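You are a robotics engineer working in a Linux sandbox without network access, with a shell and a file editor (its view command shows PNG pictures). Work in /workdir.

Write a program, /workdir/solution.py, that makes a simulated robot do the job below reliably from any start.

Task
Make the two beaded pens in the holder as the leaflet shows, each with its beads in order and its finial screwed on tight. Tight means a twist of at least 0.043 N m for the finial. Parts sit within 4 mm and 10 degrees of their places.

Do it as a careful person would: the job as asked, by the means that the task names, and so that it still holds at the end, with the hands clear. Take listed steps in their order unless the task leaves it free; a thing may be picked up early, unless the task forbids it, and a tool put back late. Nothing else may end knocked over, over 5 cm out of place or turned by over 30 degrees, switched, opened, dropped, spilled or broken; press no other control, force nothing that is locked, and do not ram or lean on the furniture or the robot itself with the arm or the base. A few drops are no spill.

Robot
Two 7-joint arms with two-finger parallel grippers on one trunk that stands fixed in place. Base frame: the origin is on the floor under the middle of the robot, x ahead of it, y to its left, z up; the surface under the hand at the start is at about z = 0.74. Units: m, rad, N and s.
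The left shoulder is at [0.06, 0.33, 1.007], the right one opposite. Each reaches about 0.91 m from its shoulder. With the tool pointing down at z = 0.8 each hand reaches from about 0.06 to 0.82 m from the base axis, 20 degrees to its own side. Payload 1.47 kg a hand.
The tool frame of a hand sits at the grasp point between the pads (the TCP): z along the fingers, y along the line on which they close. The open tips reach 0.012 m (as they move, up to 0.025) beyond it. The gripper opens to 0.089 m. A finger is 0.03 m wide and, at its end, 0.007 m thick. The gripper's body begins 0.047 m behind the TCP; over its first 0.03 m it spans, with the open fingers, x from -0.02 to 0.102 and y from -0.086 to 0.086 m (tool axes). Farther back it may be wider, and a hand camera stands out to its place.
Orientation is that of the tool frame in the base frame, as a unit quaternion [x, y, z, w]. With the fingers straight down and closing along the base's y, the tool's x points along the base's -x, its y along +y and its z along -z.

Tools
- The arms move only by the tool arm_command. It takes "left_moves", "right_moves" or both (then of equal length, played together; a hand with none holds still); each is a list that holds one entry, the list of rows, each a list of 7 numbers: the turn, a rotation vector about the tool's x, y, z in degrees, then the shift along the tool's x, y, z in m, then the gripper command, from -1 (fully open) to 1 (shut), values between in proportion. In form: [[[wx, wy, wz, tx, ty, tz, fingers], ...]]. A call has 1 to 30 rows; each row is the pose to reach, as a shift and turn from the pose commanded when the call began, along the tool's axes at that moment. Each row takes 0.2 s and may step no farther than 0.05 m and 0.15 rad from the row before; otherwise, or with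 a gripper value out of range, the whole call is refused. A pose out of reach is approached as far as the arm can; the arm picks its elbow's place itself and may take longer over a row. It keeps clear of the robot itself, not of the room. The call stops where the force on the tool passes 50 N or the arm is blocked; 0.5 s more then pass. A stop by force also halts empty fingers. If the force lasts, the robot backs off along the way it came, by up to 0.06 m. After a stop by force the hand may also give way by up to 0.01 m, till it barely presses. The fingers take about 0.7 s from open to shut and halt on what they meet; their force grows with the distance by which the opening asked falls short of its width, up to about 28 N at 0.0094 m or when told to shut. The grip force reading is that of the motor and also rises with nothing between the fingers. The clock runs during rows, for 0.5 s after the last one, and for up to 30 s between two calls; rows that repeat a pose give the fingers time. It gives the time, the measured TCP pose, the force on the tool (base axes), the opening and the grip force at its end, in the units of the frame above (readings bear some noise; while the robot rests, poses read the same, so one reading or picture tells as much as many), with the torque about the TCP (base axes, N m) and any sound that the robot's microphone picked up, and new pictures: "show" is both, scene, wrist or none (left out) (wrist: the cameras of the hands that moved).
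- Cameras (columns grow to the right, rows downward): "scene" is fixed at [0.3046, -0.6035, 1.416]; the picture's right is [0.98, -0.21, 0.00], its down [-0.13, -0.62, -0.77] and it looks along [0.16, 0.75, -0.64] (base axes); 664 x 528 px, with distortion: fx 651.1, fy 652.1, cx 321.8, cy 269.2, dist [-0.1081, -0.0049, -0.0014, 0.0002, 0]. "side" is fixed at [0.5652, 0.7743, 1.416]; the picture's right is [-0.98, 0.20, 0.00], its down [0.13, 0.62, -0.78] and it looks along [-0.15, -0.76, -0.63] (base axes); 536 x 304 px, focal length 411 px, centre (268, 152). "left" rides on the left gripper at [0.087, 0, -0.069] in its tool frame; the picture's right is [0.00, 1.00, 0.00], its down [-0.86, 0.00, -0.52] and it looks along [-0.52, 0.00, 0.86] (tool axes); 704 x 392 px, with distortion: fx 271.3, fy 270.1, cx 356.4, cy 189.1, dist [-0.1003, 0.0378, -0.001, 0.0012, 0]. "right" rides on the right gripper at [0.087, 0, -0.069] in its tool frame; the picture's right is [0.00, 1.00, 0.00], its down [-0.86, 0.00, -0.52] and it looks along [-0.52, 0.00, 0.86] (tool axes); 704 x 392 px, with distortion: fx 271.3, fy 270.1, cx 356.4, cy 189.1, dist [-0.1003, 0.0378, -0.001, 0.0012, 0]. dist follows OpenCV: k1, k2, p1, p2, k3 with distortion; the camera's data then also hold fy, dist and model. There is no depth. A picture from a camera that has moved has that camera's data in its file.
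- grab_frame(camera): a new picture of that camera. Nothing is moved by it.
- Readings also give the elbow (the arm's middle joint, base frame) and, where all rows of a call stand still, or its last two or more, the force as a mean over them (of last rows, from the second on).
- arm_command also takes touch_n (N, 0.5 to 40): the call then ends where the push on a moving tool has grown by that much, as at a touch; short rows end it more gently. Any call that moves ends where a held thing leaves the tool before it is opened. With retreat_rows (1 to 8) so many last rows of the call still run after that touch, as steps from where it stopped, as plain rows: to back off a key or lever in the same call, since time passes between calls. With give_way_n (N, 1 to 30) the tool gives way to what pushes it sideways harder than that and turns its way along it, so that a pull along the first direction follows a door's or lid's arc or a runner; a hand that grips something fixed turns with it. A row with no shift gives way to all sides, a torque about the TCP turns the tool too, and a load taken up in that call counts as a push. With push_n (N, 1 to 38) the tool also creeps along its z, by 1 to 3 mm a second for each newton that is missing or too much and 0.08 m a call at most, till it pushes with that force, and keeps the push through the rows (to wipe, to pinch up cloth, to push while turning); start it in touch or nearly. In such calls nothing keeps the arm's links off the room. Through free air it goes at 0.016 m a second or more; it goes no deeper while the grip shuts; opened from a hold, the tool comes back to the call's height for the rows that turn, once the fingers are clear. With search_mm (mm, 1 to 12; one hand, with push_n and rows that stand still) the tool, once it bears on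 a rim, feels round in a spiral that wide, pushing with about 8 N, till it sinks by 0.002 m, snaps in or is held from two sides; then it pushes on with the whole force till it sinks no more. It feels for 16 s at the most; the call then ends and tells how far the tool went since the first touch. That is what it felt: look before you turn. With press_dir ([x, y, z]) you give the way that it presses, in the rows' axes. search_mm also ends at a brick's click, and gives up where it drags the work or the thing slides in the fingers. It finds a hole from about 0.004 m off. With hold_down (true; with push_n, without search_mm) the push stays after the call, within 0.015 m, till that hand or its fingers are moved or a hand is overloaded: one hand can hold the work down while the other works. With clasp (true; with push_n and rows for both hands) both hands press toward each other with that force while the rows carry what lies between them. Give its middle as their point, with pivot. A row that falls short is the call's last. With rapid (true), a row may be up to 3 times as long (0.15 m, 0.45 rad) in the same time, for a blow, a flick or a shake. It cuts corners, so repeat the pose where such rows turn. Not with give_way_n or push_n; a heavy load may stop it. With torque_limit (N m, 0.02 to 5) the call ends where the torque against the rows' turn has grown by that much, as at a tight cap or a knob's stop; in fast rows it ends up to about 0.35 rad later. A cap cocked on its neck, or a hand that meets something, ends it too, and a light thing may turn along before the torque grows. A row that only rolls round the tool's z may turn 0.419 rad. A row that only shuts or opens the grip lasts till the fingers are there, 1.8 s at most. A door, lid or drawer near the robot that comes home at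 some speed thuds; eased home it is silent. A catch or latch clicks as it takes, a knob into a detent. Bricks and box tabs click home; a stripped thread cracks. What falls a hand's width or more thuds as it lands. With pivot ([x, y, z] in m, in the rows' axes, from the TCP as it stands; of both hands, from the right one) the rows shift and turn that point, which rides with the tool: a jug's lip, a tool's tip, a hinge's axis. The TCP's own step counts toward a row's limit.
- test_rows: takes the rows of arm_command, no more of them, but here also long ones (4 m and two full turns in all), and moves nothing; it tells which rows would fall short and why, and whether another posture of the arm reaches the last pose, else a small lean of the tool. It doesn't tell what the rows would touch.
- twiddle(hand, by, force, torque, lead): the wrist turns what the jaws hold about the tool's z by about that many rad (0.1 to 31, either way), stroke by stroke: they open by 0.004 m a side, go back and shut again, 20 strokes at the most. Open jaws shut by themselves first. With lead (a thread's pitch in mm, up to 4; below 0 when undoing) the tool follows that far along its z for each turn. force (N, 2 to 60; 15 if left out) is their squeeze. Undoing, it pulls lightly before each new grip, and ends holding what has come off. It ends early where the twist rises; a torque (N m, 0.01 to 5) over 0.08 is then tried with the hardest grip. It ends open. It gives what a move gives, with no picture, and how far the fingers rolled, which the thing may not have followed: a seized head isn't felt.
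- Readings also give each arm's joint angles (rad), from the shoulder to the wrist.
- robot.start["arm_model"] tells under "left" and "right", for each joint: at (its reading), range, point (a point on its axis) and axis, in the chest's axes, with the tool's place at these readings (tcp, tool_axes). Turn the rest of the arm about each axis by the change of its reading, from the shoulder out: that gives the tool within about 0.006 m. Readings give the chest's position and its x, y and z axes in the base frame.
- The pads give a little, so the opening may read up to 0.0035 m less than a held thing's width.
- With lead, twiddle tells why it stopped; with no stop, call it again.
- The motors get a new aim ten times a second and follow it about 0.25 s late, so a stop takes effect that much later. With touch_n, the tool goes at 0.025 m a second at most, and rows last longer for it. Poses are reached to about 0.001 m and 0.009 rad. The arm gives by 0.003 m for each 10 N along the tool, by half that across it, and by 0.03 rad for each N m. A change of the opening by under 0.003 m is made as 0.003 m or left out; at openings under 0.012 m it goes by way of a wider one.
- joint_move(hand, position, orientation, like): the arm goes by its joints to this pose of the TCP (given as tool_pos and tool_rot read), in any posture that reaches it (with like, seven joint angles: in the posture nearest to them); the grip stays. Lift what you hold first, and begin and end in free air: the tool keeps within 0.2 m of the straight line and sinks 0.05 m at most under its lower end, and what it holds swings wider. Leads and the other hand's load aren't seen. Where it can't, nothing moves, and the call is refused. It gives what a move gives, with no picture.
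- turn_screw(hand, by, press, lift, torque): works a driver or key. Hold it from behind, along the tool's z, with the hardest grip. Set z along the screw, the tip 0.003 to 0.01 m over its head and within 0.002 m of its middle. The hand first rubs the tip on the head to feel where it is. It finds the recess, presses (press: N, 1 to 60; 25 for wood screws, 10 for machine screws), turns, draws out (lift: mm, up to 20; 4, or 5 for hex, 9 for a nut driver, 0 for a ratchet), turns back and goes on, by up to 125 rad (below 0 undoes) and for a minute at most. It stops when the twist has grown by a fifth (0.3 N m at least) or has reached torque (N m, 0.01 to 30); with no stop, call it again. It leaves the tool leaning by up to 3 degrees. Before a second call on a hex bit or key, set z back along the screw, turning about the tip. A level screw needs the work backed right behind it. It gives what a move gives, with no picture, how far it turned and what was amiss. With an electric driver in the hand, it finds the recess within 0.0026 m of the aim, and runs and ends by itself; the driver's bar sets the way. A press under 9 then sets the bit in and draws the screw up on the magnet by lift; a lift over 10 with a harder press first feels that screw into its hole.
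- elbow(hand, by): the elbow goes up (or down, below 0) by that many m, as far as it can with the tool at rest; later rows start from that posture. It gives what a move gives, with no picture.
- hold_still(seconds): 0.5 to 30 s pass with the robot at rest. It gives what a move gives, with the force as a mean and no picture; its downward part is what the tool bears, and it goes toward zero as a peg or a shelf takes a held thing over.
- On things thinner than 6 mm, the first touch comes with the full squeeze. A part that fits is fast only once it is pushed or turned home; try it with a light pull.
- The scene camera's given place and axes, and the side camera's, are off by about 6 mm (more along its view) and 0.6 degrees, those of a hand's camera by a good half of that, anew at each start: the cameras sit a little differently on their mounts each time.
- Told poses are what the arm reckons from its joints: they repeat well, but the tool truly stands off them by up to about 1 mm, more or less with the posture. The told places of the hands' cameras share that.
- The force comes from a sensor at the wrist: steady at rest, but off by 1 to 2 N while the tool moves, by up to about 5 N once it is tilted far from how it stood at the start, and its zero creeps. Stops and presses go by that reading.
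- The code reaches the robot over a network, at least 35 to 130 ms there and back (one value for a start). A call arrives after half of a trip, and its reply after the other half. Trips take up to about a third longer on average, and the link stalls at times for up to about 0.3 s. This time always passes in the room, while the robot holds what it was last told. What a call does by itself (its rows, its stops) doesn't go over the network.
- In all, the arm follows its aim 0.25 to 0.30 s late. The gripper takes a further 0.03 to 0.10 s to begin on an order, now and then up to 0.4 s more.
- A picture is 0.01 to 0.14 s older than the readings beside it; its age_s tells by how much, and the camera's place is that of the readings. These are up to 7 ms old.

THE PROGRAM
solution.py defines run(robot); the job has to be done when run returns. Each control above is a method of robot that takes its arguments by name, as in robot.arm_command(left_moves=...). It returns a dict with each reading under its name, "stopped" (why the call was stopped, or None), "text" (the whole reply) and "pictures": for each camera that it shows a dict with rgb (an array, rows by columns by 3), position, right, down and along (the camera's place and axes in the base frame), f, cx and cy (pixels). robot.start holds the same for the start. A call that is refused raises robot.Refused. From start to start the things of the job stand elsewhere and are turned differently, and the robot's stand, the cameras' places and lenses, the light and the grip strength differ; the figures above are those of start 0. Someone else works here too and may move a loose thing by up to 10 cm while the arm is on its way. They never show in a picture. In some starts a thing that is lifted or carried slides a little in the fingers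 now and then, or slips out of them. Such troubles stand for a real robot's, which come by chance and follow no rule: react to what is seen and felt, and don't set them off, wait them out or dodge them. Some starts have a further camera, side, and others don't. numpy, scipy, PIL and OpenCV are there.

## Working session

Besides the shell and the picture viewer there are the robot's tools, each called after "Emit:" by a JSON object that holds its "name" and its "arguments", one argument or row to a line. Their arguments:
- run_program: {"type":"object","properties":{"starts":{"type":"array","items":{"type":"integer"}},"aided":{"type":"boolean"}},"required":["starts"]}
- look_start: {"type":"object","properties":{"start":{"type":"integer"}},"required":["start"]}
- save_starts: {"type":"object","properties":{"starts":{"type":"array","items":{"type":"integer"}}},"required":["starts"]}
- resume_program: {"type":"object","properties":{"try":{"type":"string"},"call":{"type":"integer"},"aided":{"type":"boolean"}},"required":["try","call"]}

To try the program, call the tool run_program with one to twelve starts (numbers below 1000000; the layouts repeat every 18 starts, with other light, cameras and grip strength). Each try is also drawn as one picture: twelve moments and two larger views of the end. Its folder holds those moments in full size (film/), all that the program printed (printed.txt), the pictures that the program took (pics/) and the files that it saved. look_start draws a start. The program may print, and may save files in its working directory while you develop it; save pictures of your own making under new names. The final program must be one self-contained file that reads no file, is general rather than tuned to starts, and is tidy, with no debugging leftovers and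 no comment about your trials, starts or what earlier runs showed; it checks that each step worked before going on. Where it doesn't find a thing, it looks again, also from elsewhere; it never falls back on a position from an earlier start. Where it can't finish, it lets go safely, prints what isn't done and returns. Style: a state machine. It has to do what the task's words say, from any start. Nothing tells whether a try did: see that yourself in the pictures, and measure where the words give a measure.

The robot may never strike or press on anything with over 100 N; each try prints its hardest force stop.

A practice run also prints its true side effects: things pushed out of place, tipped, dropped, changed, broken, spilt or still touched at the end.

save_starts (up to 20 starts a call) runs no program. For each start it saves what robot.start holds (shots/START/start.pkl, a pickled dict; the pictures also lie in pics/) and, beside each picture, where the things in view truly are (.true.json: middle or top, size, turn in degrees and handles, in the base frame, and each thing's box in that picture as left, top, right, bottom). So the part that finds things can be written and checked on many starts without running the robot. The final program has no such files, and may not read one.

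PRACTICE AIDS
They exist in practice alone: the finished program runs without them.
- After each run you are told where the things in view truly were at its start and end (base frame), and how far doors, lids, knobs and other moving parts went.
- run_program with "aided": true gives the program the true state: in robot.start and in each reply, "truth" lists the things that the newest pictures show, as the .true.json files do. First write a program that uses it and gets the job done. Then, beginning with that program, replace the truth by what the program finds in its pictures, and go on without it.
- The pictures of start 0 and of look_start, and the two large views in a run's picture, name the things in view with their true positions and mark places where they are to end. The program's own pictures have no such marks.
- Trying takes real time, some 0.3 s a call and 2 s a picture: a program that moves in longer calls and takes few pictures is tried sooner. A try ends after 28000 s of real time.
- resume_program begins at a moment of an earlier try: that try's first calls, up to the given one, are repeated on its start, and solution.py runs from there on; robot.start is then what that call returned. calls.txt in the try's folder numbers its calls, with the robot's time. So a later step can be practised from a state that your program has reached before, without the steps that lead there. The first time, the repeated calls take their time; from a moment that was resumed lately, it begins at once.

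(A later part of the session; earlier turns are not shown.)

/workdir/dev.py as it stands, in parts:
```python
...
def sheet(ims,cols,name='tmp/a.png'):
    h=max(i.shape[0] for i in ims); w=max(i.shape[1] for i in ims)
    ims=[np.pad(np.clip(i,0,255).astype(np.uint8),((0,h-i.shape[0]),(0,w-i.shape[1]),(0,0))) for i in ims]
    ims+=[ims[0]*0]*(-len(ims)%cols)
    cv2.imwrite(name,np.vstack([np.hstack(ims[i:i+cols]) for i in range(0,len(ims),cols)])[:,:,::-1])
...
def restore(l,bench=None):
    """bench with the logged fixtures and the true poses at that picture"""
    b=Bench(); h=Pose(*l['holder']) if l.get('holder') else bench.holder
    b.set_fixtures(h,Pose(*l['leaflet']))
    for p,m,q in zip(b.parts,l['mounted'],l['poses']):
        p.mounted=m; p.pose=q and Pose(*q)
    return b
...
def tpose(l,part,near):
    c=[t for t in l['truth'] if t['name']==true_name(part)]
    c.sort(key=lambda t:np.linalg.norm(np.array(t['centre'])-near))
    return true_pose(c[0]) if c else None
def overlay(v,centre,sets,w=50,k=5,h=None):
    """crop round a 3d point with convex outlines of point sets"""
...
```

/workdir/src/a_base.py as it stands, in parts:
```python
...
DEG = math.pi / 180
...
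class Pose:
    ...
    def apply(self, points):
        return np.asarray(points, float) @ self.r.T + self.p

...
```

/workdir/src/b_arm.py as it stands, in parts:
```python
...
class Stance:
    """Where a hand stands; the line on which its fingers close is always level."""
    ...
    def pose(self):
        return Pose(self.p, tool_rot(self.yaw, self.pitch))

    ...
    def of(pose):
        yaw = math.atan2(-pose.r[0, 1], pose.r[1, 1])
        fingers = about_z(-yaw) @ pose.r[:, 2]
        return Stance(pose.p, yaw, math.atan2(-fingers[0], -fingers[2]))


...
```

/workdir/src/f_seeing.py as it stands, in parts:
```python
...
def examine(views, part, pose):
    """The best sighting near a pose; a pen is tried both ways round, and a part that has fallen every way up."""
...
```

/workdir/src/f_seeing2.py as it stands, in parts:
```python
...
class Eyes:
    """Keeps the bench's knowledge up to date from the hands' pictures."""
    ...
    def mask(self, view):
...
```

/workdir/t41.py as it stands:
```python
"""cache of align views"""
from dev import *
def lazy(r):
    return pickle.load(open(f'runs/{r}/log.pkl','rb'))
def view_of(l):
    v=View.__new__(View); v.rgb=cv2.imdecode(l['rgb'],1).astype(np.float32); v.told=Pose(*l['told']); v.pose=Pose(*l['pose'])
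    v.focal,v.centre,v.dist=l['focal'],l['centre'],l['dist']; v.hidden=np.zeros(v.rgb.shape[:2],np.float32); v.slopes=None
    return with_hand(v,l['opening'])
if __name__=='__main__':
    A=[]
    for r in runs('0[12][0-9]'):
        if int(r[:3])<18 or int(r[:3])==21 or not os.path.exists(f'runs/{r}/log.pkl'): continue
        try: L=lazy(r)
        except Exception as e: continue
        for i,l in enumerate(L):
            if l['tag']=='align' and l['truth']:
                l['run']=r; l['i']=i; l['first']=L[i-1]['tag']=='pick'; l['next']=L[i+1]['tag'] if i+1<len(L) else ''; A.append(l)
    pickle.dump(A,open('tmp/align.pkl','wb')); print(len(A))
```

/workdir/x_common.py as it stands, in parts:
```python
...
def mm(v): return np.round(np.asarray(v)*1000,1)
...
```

```bash
cd /workdir && grep -n -B6 -A6 "stand at 0.0" runs/026_start76/out.txt | cut -c1-120; cat > t43.py <<'EOF'
from t41 import *
L=lazy('026_start76'); ims=[]
for i,l in enumerate(L):
    if l['tag'] in('pick','locate') and (l['part']==9 or l['part']==0):
        b=restore(l); part=b.parts[l['part']]; v=view_of(l); t=tpose(l,part,part.pose.p)
        print(i,l['tag'],l['arm'],part,mm(part.pose.p),t and mm(t.p),mm(l['tool'][0]),round(Stance.of(v.tool).yaw/DEG),round(Stance.of(v.tool).pitch/DEG))
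        if l['tag']=='pick': ims.append(overlay(v,part.pose.p,[(part.pose.apply(part.shape.points),(0,255,0))],150,2,150))
for i in range(1,len(L)):
    for k in (12,13):
        a,c=L[i-1]['poses'][k],L[i]['poses'][k]
        if a and c and np.linalg.norm(a[0]-c[0])>0.02 and L[i-1]['tag'] in('pick','locate'):
            l=L[i-1]; b=restore(l); v=Eyes(b).mask(view_of(l)); s=[examine([v],b.parts[k],Pose(q[0])) for q in (a,c)]
            print(i-1,l['tag'],k,mm(a[0]),mm(c[0]),[x and round(x.score,2) for x in s],np.round(l['cert'][12:],2),[x and mm(x[0])[:2].tolist() for x in l['poses'][12:]])
sheet(ims,4)
EOF
python t43.py
```

```text
70-# align teal disc (right pen) right 347 pic 54 call 196
71-# thread teal disc (right pen) right 349 pic 55 call 198
72-# verify teal disc (right pen) right 357 pic 55 call 203
73-# choose teal disc (right pen) right 357 pic 56 call 204
74-# locate pink disc (left pen) right 357 pic 56 call 204
75-# pick pink disc (left pen) right 361 pic 57 call 206
76:pink disc (left pen), pick: the fingers stand at 0.0 mm
77-# recover pink disc (left pen) right 369 pic 58 call 211
78-# choose pink disc (left pen) right 372 pic 58 call 213
79-# locate pink disc (left pen) right 372 pic 58 call 213
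80-# inspect pink disc (left pen) right 376 pic 59 call 215
81-# pick pink disc (left pen) right 402 pic 65 call 228
82-# set_aside pink disc (left pen) right 418 pic 66 call 235
18 locate right pink barrel (left pen) [439.8 109.3 745.5] [439.1 109.4 745.5] [371.7  57.3 840.6] -163 31
19 pick right pink barrel (left pen) [439.  110.5 745.5] [439.1 109.4 745.5] [442.3 124.7 809. ] -103 -30
20 locate right pink barrel (left pen) [439.  110.5 745.5] [439.1 109.4 745.5] [371.6  58.2 839.8] -162 31
21 pick right pink barrel (left pen) [438.6 110.3 745.5] [439.1 109.4 745.5] [441.9 124.3 808.9] -103 -30
56 locate right pink disc (left pen) [ 784.9 -318.3  744. ] [ 784. -321.  744.] [ 730.5 -287.2  838.4] 151 31
57 pick right pink disc (left pen) [ 785.  -318.8  744. ] [ 784. -321.  744.] [ 771.8 -317.4  812.6] -179 15
58 locate right pink disc (left pen) [ 785.  -318.8  744. ] [ 788. -321.  744.] [ 755.  -372.6  837.4] -119 31
65 pick right pink disc (left pen) [ 788.2 -319.5  744. ] [ 788. -321.  744.] [ 777.6 -313.7  814.3] 151 15
66 locate right pink disc (left pen) [ 639.8 -329.9  744. ] [ 640. -331.  744.] [ 609.  -382.9  838.1] -120 31
67 pick right pink disc (left pen) [ 641.4 -329.   744. ] [ 640. -331.  744.] [ 642.4 -328.9  811.4] -180 0
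24 locate 12 [719.6 -53.  747.5] [648.3 -94.3 747.5] [0.51, 0.61] [0.51 0.49] [[719.6, -53.0], [648.5, -94.5]]
52 locate 13 [648.5 -94.5 747.5] [719.1 -50.1 747.5] [0.67, 0.65] [0.64 0.49] [[647.7, -94.4], [648.5, -94.5]]
53 pick 12 [648.3 -93.9 747.5] [719.7 -51.2 747.5] [None, 0.61] [0.67 0.65] [[648.3, -93.9], [719.1, -50.1]]
78 locate 13 [719.1 -50.1 747.5] [648.4 -95.3 747.5] [0.71, 0.72] [0.67 0.65] [[719.7, -51.2], [719.1, -50.1]]
```

View /workdir/tmp/a.png

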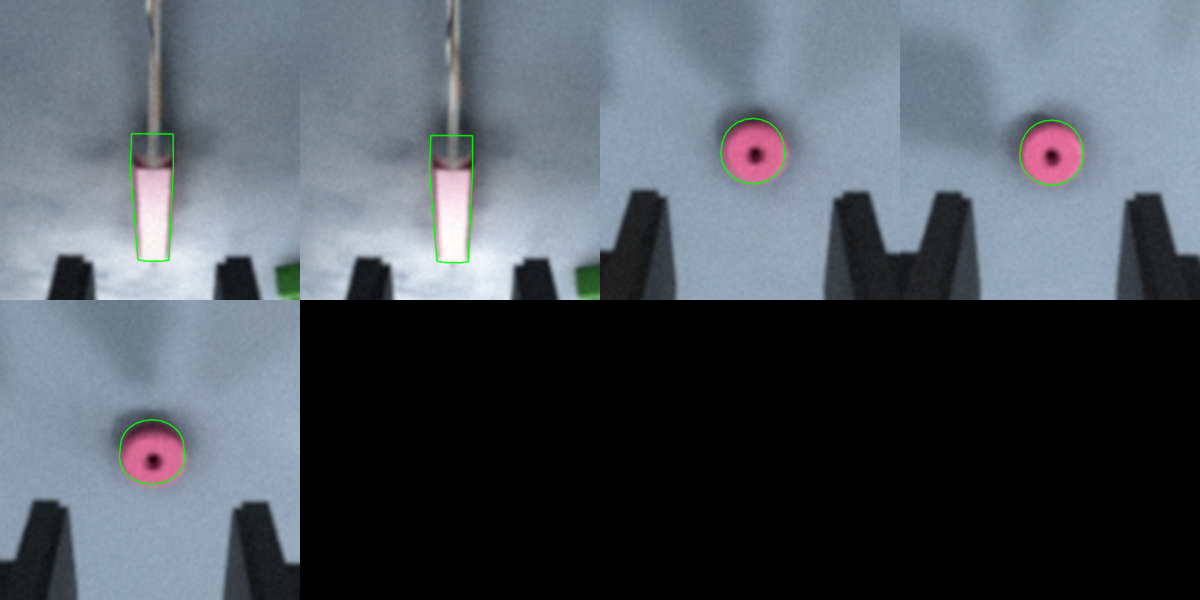

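```bash
cd /workdir; ls; wc -l src/*.py; cat build.sh; cat ed.py
```

```text
__pycache__
build.sh
dev.py
e1.py
e2.py
e3.py
e4.py
ed.py
fin.py
lib0.py
pics
runs
shots
sim.py
solution.py
src
start0
t1.py
t10.py
t11.py
t12.py
t13.py
t14.py
t15.py
t16.py
t17.py
t18.py
t19.py
t2.py
t20.py
t21.py
t22.py
t23.py
t24.py
t25.py
t26.py
t27.py
t28.py
t29.py
t3.py
t30.py
t31.py
t32.py
t33.py
t34.py
t35.py
t36.py
t37.py
t38.py
t39.py
t4.py
t40.py
t41.py
t42.py
t43.py
t5.py
t6.py
t7.py
t8.py
t9.py
t_grip.py
t_hold.py
t_kin.py
t_pen.py
t_q.py
tmp
tmp_v1.py
tmp_v2.py
truth.py
x4.py
x5.py
x6.py
x7.py
x8.py
x9.py
x_common.py
  151 src/a_base.py
  389 src/b_arm.py
  153 src/c_holder.py
   60 src/d_leaflet.py
  144 src/e_parts.py
  313 src/f_seeing.py
  132 src/f_seeing2.py
  255 src/g_grasps.py
  411 src/h_job.py
 2008 total
#!/bin/bash
# usage: build.sh extra files
cat src/[a-y]_*.py "$@" > solution.py
def sub(f,a,b):
    f='src/'+f; s=open(f).read(); assert s.count(a)==1,(f,a,s.count(a)); open(f,'w').write(s.replace(a,b))
def between(f,a,b,new):
    """replace from marker a up to (not including) marker b"""
    f='src/'+f; s=open(f).read(); assert s.count(a)==1,(f,a,s.count(a)); i=s.index(a); j=s.index(b,i+1) if b else len(s); open(f,'w').write(s[:i]+new+s[j:])
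```

```bash
cd /workdir; cat src/a_base.py src/b_arm.py
```

```text
import math
from dataclasses import dataclass, field
from enum import Enum, auto
from itertools import chain, islice

import cv2
import numpy as np
from scipy import ndimage
from scipy.optimize import least_squares, minimize
from scipy.spatial.transform import Rotation

MM = 0.001
DEG = math.pi / 180
UP = np.array([0.0, 0.0, 1.0])
TABLE = 0.74


# ---------------------------------------------------------------- geometry

def unit(v):
    v = np.asarray(v, float)
    return v / np.maximum(np.linalg.norm(v, axis=-1, keepdims=True), 1e-12)


def turn(rotvec):
    return cv2.Rodrigues(np.asarray(rotvec, float))[0]


def rotvec(rot):
    return Rotation.from_matrix(rot).as_rotvec()


def about_z(angle):
    c, s = math.cos(angle), math.sin(angle)
    return np.array([[c, -s, 0], [s, c, 0], [0, 0, 1.0]])


def about_y(angle):
    c, s = math.cos(angle), math.sin(angle)
    return np.array([[c, 0, s], [0, 1.0, 0], [-s, 0, c]])


def heading(angle):
    return np.array([math.cos(angle), math.sin(angle), 0.0])


def bearing(vector):
    return math.atan2(vector[1], vector[0])


def wrap(angle, period=2 * math.pi):
    return (angle + period / 2) % period - period / 2


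def tool_rot(yaw, pitch=0.0):
    """Fingers down; yaw 0 has the camera on the robot's side, pitch swings the fingers toward the camera's side."""
    return about_z(yaw) @ np.diag([-1.0, 1.0, -1.0]) @ about_y(pitch)


def ring(radius, z, count=24, phase=0.0):
    a = phase + 2 * math.pi * np.arange(count) / count
    return np.stack([radius * np.cos(a), radius * np.sin(a), np.full(count, z)], 1)


def box_corners(low, high):
    return np.array([[x, y, z] for x in (low[0], high[0]) for y in (low[1], high[1]) for z in (low[2], high[2])], float)


@dataclass
class Pose:
    p: np.ndarray
    r: np.ndarray = field(default_factory=lambda: np.eye(3))

    def __matmul__(self, other):
        return Pose(self.p + self.r @ other.p, self.r @ other.r)

    def apply(self, points):
        return np.asarray(points, float) @ self.r.T + self.p

    def inverse(self):
        return Pose(-self.r.T @ self.p, self.r.T)

    def shifted(self, offset):
        return Pose(self.p + offset, self.r)

    def toward(self, other, share):
        return Pose(self.p + share * (other.p - self.p), self.r @ turn(share * rotvec(self.r.T @ other.r)))


# ---------------------------------------------------------------- cameras

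class View:
    """A picture with its camera; mount is the camera's true pose in its told frame (shift, rotation vector)."""

    def __init__(self, picture, mount=None):
        self.rgb = np.asarray(picture["rgb"])[:, :, :3].astype(np.float32)
        axes = np.stack([picture["right"], picture["down"], picture["along"]], 1).astype(float)
        left, _, right = np.linalg.svd(axes)
        self.told = Pose(np.array(picture["position"], float), left @ right)
        self.focal = np.array([picture["f"], picture.get("fy", picture["f"])], float)
        self.centre = np.array([picture["cx"], picture["cy"]], float)
        self.dist = np.array(picture.get("dist", [0.0] * 5), float)
        self.hidden = np.zeros(self.rgb.shape[:2], np.float32)
        self.slopes = None
        self.set_mount(np.zeros(6) if mount is None else mount)

    def set_mount(self, mount):
        self.pose = self.told @ Pose(np.asarray(mount[:3]), turn(mount[3:]))

    def project(self, points):
        local = (np.asarray(points, float) - self.pose.p) @ self.pose.r
        depth = np.maximum(local[..., 2], 0.005)
        x, y = local[..., 0] / depth, local[..., 1] / depth
        k1, k2, p1, p2, k3 = self.dist
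        rr = np.minimum(x * x + y * y, 3.0)
        gain = 1 + rr * (k1 + rr * (k2 + rr * k3))
        u = x * gain + 2 * p1 * x * y + p2 * (rr + 2 * x * x)
        v = y * gain + p1 * (rr + 2 * y * y) + 2 * p2 * x * y
        return np.stack([u, v], -1) * self.focal + self.centre

    def rays(self, pixels):
        pixels = np.asarray(pixels, float)
        normal = ((pixels - self.centre) / self.focal).reshape(-1, 1, 2)
        flat = cv2.undistortPointsIter(normal, np.eye(3), self.dist, None, None, (cv2.TERM_CRITERIA_COUNT, 20, 0))
        local = np.concatenate([flat.reshape(pixels.shape), np.ones(pixels.shape[:-1] + (1,))], -1)
        return unit(local @ self.pose.r.T)

    def on_level(self, pixels, z):
        rays = self.rays(pixels)
        return self.pose.p + rays * ((z - self.pose.p[2]) / np.minimum(rays[..., 2:], -0.01))

    def scale(self, point):
        """Pixels per metre at a point."""
        return self.focal[0] / max((point - self.pose.p) @ self.pose.r[:, 2], 0.005)

    def sample(self, pixels, image=None, border=0.0):
        image = self.rgb if image is None else image
        at = np.asarray(pixels, np.float32)
        grid = at.reshape(-1, at.shape[-2], 2) if at.ndim > 1 else at.reshape(1, 1, 2)
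        out = cv2.remap(image, grid, None, cv2.INTER_LINEAR, borderMode=cv2.BORDER_CONSTANT, borderValue=[border] * 3)
        return out.reshape(at.shape[:-1] + image.shape[2:])

    def sees(self, pixels):
        return self.sample(pixels, self.hidden, border=1.0) < 0.05

    def hide(self, points, grow=2):
        """Marks the convex body through these points as an obstruction."""
        outline = cv2.convexHull(np.round(self.project(points)).astype(np.int32))
        cv2.fillConvexPoly(self.hidden, outline, 1.0)
        if grow:
            cv2.polylines(self.hidden, [outline], True, 1.0, 2 * grow)


# ---------------------------------------------------------------- the arms

FULL_OPENING = 0.089
TIP = 0.025            # reach of the fingertips beyond the TCP at small openings
WRIST_ROLL = 2.7       # usable roll of the wrist to either side
CAMERA = Pose(np.array([0.0869, 0.0, -0.0694]), np.array([[0, -0.8558, -0.5173], [1, 0, 0], [0, -0.5173, 0.8558]]))


class Kinematics:
    def __init__(self, model, chest):
        self.at = np.array(model["at"], float)
        self.limits = np.array(model["range"], float)
        self.points = chest.apply(model["point"])
        self.axes = unit(np.array(model["axis"], float) @ chest.r.T)
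        left, _, right = np.linalg.svd(np.array(model["tool_axes"], float).T)
        self.tool = chest @ Pose(np.array(model["tcp"], float), left @ right)
        self.shoulder = self.points[0]

    def forward(self, joints):
        """The tool's pose, a point on each joint's axis, and the axes."""
        rot, shift = np.eye(3), np.zeros(3)
        points, axes = np.empty((7, 3)), np.empty((7, 3))
        for i in range(7):
            points[i], axes[i] = rot @ self.points[i] + shift, rot @ self.axes[i]
            rot = rot @ turn(self.axes[i] * (joints[i] - self.at[i]))
            shift = points[i] - rot @ self.points[i]
        return Pose(rot @ self.tool.p + shift, rot @ self.tool.r), points, axes

    def solve(self, goal, joints, rounds=8):
        """Least joint motion to the goal, as the controller does it; None where that fails."""
        joints = np.array(joints, float)
        for _ in range(rounds):
            pose, points, axes = self.forward(joints)
            error = np.concatenate([goal.p - pose.p, 0.3 * cv2.Rodrigues(goal.r @ pose.r.T)[0].ravel()])
            if error @ error < 1e-6:
                inside = np.all(joints > self.limits[:, 0] + 0.08) and np.all(joints < self.limits[:, 1] - 0.08)
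                return joints if inside and joints[3] > 0.62 else None
            jacobian = np.vstack([np.cross(axes, pose.p - points).T, 0.3 * axes.T])
            step = jacobian.T @ np.linalg.solve(jacobian @ jacobian.T + 1e-4 * np.eye(6), error)
            joints += step * min(1.0, 0.4 / max(np.abs(step).max(), 1e-9))
        return None


@dataclass
class Stance:
    """Where a hand stands; the line on which its fingers close is always level."""
    p: np.ndarray
    yaw: float
    pitch: float = 0.0

    @property
    def pose(self):
        return Pose(self.p, tool_rot(self.yaw, self.pitch))

    def shifted(self, offset):
        return Stance(self.p + offset, self.yaw, self.pitch)

    def toward(self, other, share):
        return Stance(self.p + share * (other.p - self.p), self.yaw + share * (other.yaw - self.yaw),
                      self.pitch + share * (other.pitch - self.pitch))

    def steps_to(self, other, stride=0.035, swing=0.13):
        angle = math.hypot(other.yaw - self.yaw, other.pitch - self.pitch)
        count = max(1, math.ceil(np.linalg.norm(other.p - self.p) / stride), math.ceil(angle / swing))
        return [self.toward(other, (i + 1) / count) for i in range(count)]

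    @staticmethod
    def placing(tool_point, at, yaw, pitch=0.0):
        """The stance that brings a point of the tool frame to a place."""
        return Stance(at - tool_rot(yaw, pitch) @ np.asarray(tool_point, float), yaw, pitch)

    @staticmethod
    def of(pose):
        yaw = math.atan2(-pose.r[0, 1], pose.r[1, 1])
        fingers = about_z(-yaw) @ pose.r[:, 2]
        return Stance(pose.p, yaw, math.atan2(-fingers[0], -fingers[2]))


def tip_reach(opening):
    """How far the fingertips stand beyond the TCP; they swing on links of 55 mm."""
    return TIP - 0.055 + math.sqrt(0.055 ** 2 - (opening / 2 - 0.009) ** 2)


def gripper_boxes(opening):
    """The hand as boxes (low and high corners) in its tool frame."""
    half, tip = opening / 2, tip_reach(opening)
    boxes = []
    for sign in (-1, 1):
        for inner, outer, back, front in ((0, 0.008, 0.019, 0), (0, 0.016, 0.036, 0.019), (0, 0.028, 0.075, 0.036)):
            ys = sorted([sign * (half + inner), sign * (half + outer)])
            boxes.append([[-0.016, ys[0], tip - back], [0.016, ys[1], tip - front]])
    wide = 0.05 + 0.41 * opening
    boxes += [[[-0.016, -wide, -0.09], [0.016, wide, -0.028]],
              [[-0.028, -0.052, -0.08], [0.028, 0.052, -0.047]],
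              [[-0.04, -0.052, -0.2], [0.04, 0.052, -0.08]],
              [[-0.066, -0.026, -0.13], [-0.03, 0.026, -0.075]],
              [[0.066, -0.024, -0.108], [0.106, 0.024, -0.056]],
              [[0.03, -0.012, -0.135], [0.08, 0.012, -0.085]]]
    return np.array(boxes)


def outside_by(points, low, high):
    return np.sqrt((np.maximum(np.maximum(low - points, points - high), 0) ** 2).sum(-1))


def balls_at(points, radius):
    points = np.asarray(points, float).reshape(-1, 3)
    return np.column_stack([points, np.broadcast_to(radius, len(points))])


class Block:
    """A box in its own frame, with small balls along its edges."""

    def __init__(self, pose, low, high, spacing):
        self.pose, self.low, self.high = pose, np.array(low, float), np.array(high, float)
        self.corners = pose.apply(box_corners(low, high))
        edges = [(self.corners[i], self.corners[i | bit]) for i in range(8) for bit in (1, 2, 4) if not i & bit]
        points = [np.linspace(a, b, 2 + int(np.linalg.norm(b - a) / spacing)) for a, b in edges]
        self.edges = balls_at(np.vstack(points), spacing / 8)

    def gap_to(self, balls):
        return float((outside_by((balls[:, :3] - self.pose.p) @ self.pose.r, self.low, self.high) - balls[:, 3]).min())


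class Obstacles:
    """What stands on the table, as blocks and balls (x, y, z, radius)."""

    def __init__(self, blocks=(), balls=()):
        self.blocks = list(blocks)
        self.balls = np.vstack([np.zeros((0, 4)), *balls])
        self.with_edges = np.vstack([self.balls] + [block.edges for block in self.blocks])

    def gap_to_hand(self, pose, opening):
        boxes = gripper_boxes(opening)
        corners = balls_at(pose.apply(np.where(box_corners([0] * 3, [1] * 3), boxes[:, None, 1], boxes[:, None, 0])), -1e-4)
        gaps = [0.05] + [block.gap_to(corners) - 2e-4 for block in self.blocks]
        local = (self.with_edges[:, :3] - pose.p) @ pose.r
        near = outside_by(local, boxes[:, 0].min(0), boxes[:, 1].max(0)) < 0.04
        if near.any():
            gaps.append((outside_by(local[near, None], boxes[:, 0], boxes[:, 1]).min(1) - self.with_edges[near, 3]).min())
        return float(min(gaps))

    def gap_to_balls(self, balls):
        if not len(balls):
            return 0.05
        apart = np.linalg.norm(self.balls[:, None, :3] - balls[None, :, :3], axis=2) - self.balls[:, 3:] - balls[None, :, 3]
        return min([float(apart.min(initial=0.05))] + [block.gap_to(balls) for block in self.blocks])

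    def gap_to_arm(self, pose, points):
        flange = pose.apply([0, 0, -0.2])
        links = [points[3] + t * (points[5] - points[3]) for t in (0, 0.25, 0.5, 0.75, 1)] + [flange, pose.apply([0, 0, -0.25])]
        balls = balls_at(links, [0.065, 0.06, 0.06, 0.06, 0.065, 0.045, 0.05])
        return min(self.gap_to_balls(balls), float((balls[:, 2] - balls[:, 3]).min()) - TABLE - 0.01)

    def hide_from(self, eye, target, radius):
        """Whether something stands in the line of sight."""
        shares = np.linspace(0.02 / np.linalg.norm(eye - target), 1, 40)[:, None]
        return self.gap_to_balls(balls_at(target + shares * (eye - target), radius * (1 - shares[:, 0]))) <= 0


@dataclass
class Bulk:
    """How wide a hand is open, and what it carries, as balls in its tool frame."""
    opening: float
    load: np.ndarray = field(default_factory=lambda: np.zeros((0, 4)))

    @property
    def cruising_height(self):
        return 1.06 if len(self.load) > 1 else 1.0


def lowest_of_hand(pose, opening):
    boxes = gripper_boxes(opening)
    return pose.p[2] + float(np.minimum(boxes[:, 0] * pose.r[2], boxes[:, 1] * pose.r[2]).sum(1).min())


def with_hand(view, opening):
    """Adds the tool's pose to a hand camera's view and marks the fingers in it."""
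    view.hidden[:] = 0
    view.tool = view.told @ CAMERA.inverse()
    for (low, high), grow in zip(gripper_boxes(opening), (2, 4, 4) * 2):
        view.hide(view.tool.apply(box_corners(low, high)), grow)
    view.hide(view.tool.apply(box_corners([-0.016, -0.07, -0.06], [0.016, 0.07, -0.03])))
    return view


class Trouble(Exception):
    """A step did not go as planned."""


class Arm:
    def __init__(self, robot, name):
        start = robot.start
        self.robot, self.name = robot, name
        self.side = 1 if name == "right" else -1
        chest = Pose(np.array(start["chest position"], float), np.array(start["chest axes"], float).T)
        self.kinematics = Kinematics(start["arm_model"][name], chest)
        self.mount = np.zeros(6)
        self.holder = None
        self.asked_opening = FULL_OPENING
        self.load = np.zeros((0, 4))
        self.read(start)
        self.aim = self.pose

    # -- readings

    def read(self, reply):
        name = self.name
        self.reply = reply
        self.pose = Pose(np.array(reply[name + "_tool_pos"], float), Rotation.from_quat(reply[name + "_tool_rot"]).as_matrix())
        self.joints = np.array(reply[name + "_joint angles"], float)
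        self.force = np.array(reply[name + "_ft_force"], float)
        self.torque = np.array(reply[name + "_wrist_torque"], float)
        self.opening = float(reply[name + "_grip_width"])
        self.stopped = reply["stopped"]

    @property
    def stance(self):
        return Stance.of(self.aim)

    def look(self):
        view = View(self.robot.grab_frame(camera=self.name)["pictures"][self.name], self.mount)
        return with_hand(view, self.opening)

    # -- moves

    def follow(self, poses, opening=None, **options):
        """Runs through the poses, one a row; False where a touch that was asked for ended it."""
        if opening is not None:
            self.asked_opening = opening
        fingers = float(np.clip(1 - 2 * self.asked_opening / FULL_OPENING, -1, 1))
        for first in range(0, len(poses), 30):
            chunk = poses[first:first + 30]
            steps = [self.aim.inverse() @ pose for pose in chunk]
            rows = [[*map(float, rotvec(step.r) / DEG), *map(float, step.p), fingers] for step in steps]
            self.read(self.robot.arm_command(**{self.name + "_moves": [rows]}, **options))
            if not self.arrived(chunk[-1], np.linalg.norm(steps[-1].p) > 0.004 and not options):
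                if self.stopped and "touch_n" in options and not self.lost_load:
                    return False
                raise Trouble(f"the {self.name} hand did not arrive ({self.stopped or 'it fell short'})")
        return True

    def arrived(self, goal, unloaded):
        """Keeps track of the commanded pose, which the readings follow only in small steps."""
        astray = np.linalg.norm(self.pose.p - goal.p) > 0.005 or np.linalg.norm(rotvec(self.pose.r.T @ goal.r)) > 0.04
        if self.stopped or astray:
            self.aim = self.pose
            return False
        self.aim = goal.toward(self.pose, 0.25) if unloaded else goal
        return True

    @property
    def lost_load(self):
        return self.asked_opening == 0 and (self.opening < 0.006 or "left the tool" in (self.stopped or ""))

    def move(self, *stances, opening=None, stride=0.035, **options):
        here = self.stance
        offset = (stances[0].yaw - here.yaw) - wrap(stances[0].yaw - here.yaw)
        here = Stance(here.p, here.yaw + offset, here.pitch)
        poses = []
        for stance in stances:
            poses += [step.pose for step in here.steps_to(stance, stride)]
            here = stance
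        return self.follow(poses, opening, **options)

    def set_opening(self, opening):
        return self.follow([self.aim], opening)

    # -- planning

    def roll(self, stance):
        """The wrist's roll from its middle, where the camera faces away from the shoulder."""
        offset = stance.p - self.kinematics.shoulder
        return wrap(stance.yaw - math.atan2(offset[1], offset[0]) - math.pi)

    def posture(self, stance):
        """Joints that reach the stance with the elbow up and the wrist well bent, or None."""
        wrist = stance.pose.apply([0, 0, -0.25])
        offset = wrist - self.kinematics.shoulder
        azimuth = math.atan2(offset[1], offset[0])
        roll = wrap(stance.yaw - azimuth - math.pi)
        if np.linalg.norm(offset) > 0.73 or abs(roll) > WRIST_ROLL:
            return None
        joints = [self.side * azimuth, 0.5, 0, 1.7, 0, 1.0, -self.side * roll]
        for pitch in np.linspace(0, stance.pitch, 1 + math.ceil(abs(stance.pitch) / 0.3)):
            joints = self.kinematics.solve(Stance.placing([0, 0, -0.25], wrist, stance.yaw, pitch).pose, joints, rounds=20)
            if joints is None:
                return None
        return joints if joints[5] > 0.28 else None

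    def clear_at(self, pose, joints, obstacles, bulk, margin):
        load = balls_at(pose.apply(bulk.load[:, :3]), bulk.load[:, 3])
        return (lowest_of_hand(pose, bulk.opening) >= TABLE + margin and np.all(load[:, 2] - load[:, 3] >= TABLE + margin)
                and obstacles.gap_to_hand(pose, bulk.opening) >= margin and obstacles.gap_to_balls(load) >= margin
                and obstacles.gap_to_arm(pose, self.kinematics.forward(joints)[1]) >= 0.005)

    def trace(self, stances, joints, obstacles, bulk):
        """The joints at the end of the way through the stances, or None where it is out of reach or not clear."""
        first, last = stances[0].p, stances[-1].p
        for before, after in zip(stances, stances[1:]):
            for step in before.steps_to(after, 0.015, 0.13):
                from_end = min(np.linalg.norm(step.p - first), np.linalg.norm(step.p - last))
                previous, joints = joints, self.kinematics.solve(step.pose, joints)
                if joints is None or np.abs(joints - previous).max() > 0.3:
                    return None
                if not self.clear_at(step.pose, joints, obstacles, bulk, min(0.015, 0.0005 + 0.15 * from_end)):
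                    return None
        return joints

    def drawn_in(self, stance, z):
        """The stance lifted to a height, and drawn toward the shoulder as far as the reach asks."""
        high = Stance(np.array([stance.p[0], stance.p[1], max(z, stance.p[2])]), stance.yaw, stance.pitch)
        wrist = high.pose.apply([0, 0, -0.25]) - self.kinematics.shoulder
        beyond = np.linalg.norm(wrist[:2]) - 0.07 - math.sqrt(max(0.62 ** 2 - wrist[2] ** 2, 0.01))
        return high.shifted(-unit(wrist * [1, 1, 0]) * max(beyond, 0))

    def ways(self, start, end):
        """Ways from one stance to another, the plainest first."""
        yield [start, end]
        for z in (0.87, 0.96, 1.03):
            up, down = self.drawn_in(start, z), self.drawn_in(end, z)
            yield from ([start, up, end], [start, down, end], [start, up, down, end])
        for z in (0.96, 1.03):
            for pitches in ((start.pitch, end.pitch), (0.0, 0.0)):
                out, back = (stance.shifted(-0.06 * stance.pose.r[:, 2]) for stance in (start, end))
                up, down = (self.drawn_in(Stance(stance.p, stance.yaw, pitch), z) for stance, pitch in zip((out, back), pitches))
                yield [start, out, self.drawn_in(out, z), up, down, self.drawn_in(back, z), back, end]

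    def plan(self, goal, obstacles, bulk, start=None, joints=None):
        """Stances that lead to the goal through free air and the joints there, or None."""
        start = self.stance if start is None else start
        joints = self.joints if joints is None else joints
        nearest = start.yaw + wrap(goal.yaw - start.yaw)
        yaws = sorted((nearest + k * 2 * math.pi for k in (-1, 0, 1)),
                      key=lambda yaw: abs(joints[6] - self.side * (yaw - start.yaw)))[:2]
        for yaw in yaws:
            if abs(joints[6] - self.side * (yaw - start.yaw)) > 4.4:
                continue
            for way in self.ways(start, Stance(goal.p, yaw, goal.pitch)):
                arrival = self.trace(way, joints, obstacles, bulk)
                if arrival is not None:
                    return way, arrival
        return None

    def way_down(self, goal, obstacles, bulk):
        """A stance high over the goal from which it can be reached, with its joints; None where there is none."""
        joints = self.posture(goal)
        if joints is None or not self.clear_at(goal.pose, joints, obstacles, bulk, 0.001):
            return None
        for high in (self.drawn_in(goal, bulk.cruising_height), self.drawn_in(Stance(goal.p, goal.yaw), bulk.cruising_height)):
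            joints = self.posture(high)
            if joints is not None and self.plan(goal, obstacles, bulk, high, joints) is not None:
                return high, joints
        return None

    def travel(self, goal, obstacles, opening=None):
        """Goes to the goal through free air."""
        bulk = Bulk(max(opening or 0, self.opening), self.load)
        plan = self.plan(goal, obstacles, bulk)
        wanted = self.posture(goal)
        if plan is None or (wanted is not None and np.abs(plan[1] - wanted).max() > 1.0):
            self.change_posture(goal, obstacles, bulk)
            plan = self.plan(goal, obstacles, bulk)
        if plan is None:
            raise Trouble(f"there is no clear way for the {self.name} hand")
        self.move(*plan[0], opening=opening)

    def change_posture(self, goal, obstacles, bulk):
        """Rises, then swings by the joints to stand high over the goal with the elbow up."""
        high, wanted = self.way_down(goal, obstacles, bulk) or (None, None)
        here = self.stance
        rises = [self.drawn_in(here, bulk.cruising_height), self.drawn_in(Stance(here.p, here.yaw), bulk.cruising_height),
                 here.shifted(0.1 * UP), here.shifted(0.05 * UP), here]
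        for above in rises if high else ():
            rise = self.plan(above, obstacles, bulk)
            if rise is None or not all(self.clear_at(self.kinematics.forward(joints)[0], joints, obstacles, bulk, 0.025)
                                       for joints in np.linspace(rise[1], wanted, 30)):
                continue
            self.move(*rise[0])
            try:
                self.read(self.robot.joint_move(hand=self.name, position=high.p.tolist(), like=wanted.tolist(),
                                                orientation=Rotation.from_matrix(high.pose.r).as_quat().tolist()))
            except self.robot.Refused:
                continue
            if not self.arrived(high.pose, True) and self.stopped:
                raise Trouble(f"the {self.name} hand did not arrive ({self.stopped})")
            return
```

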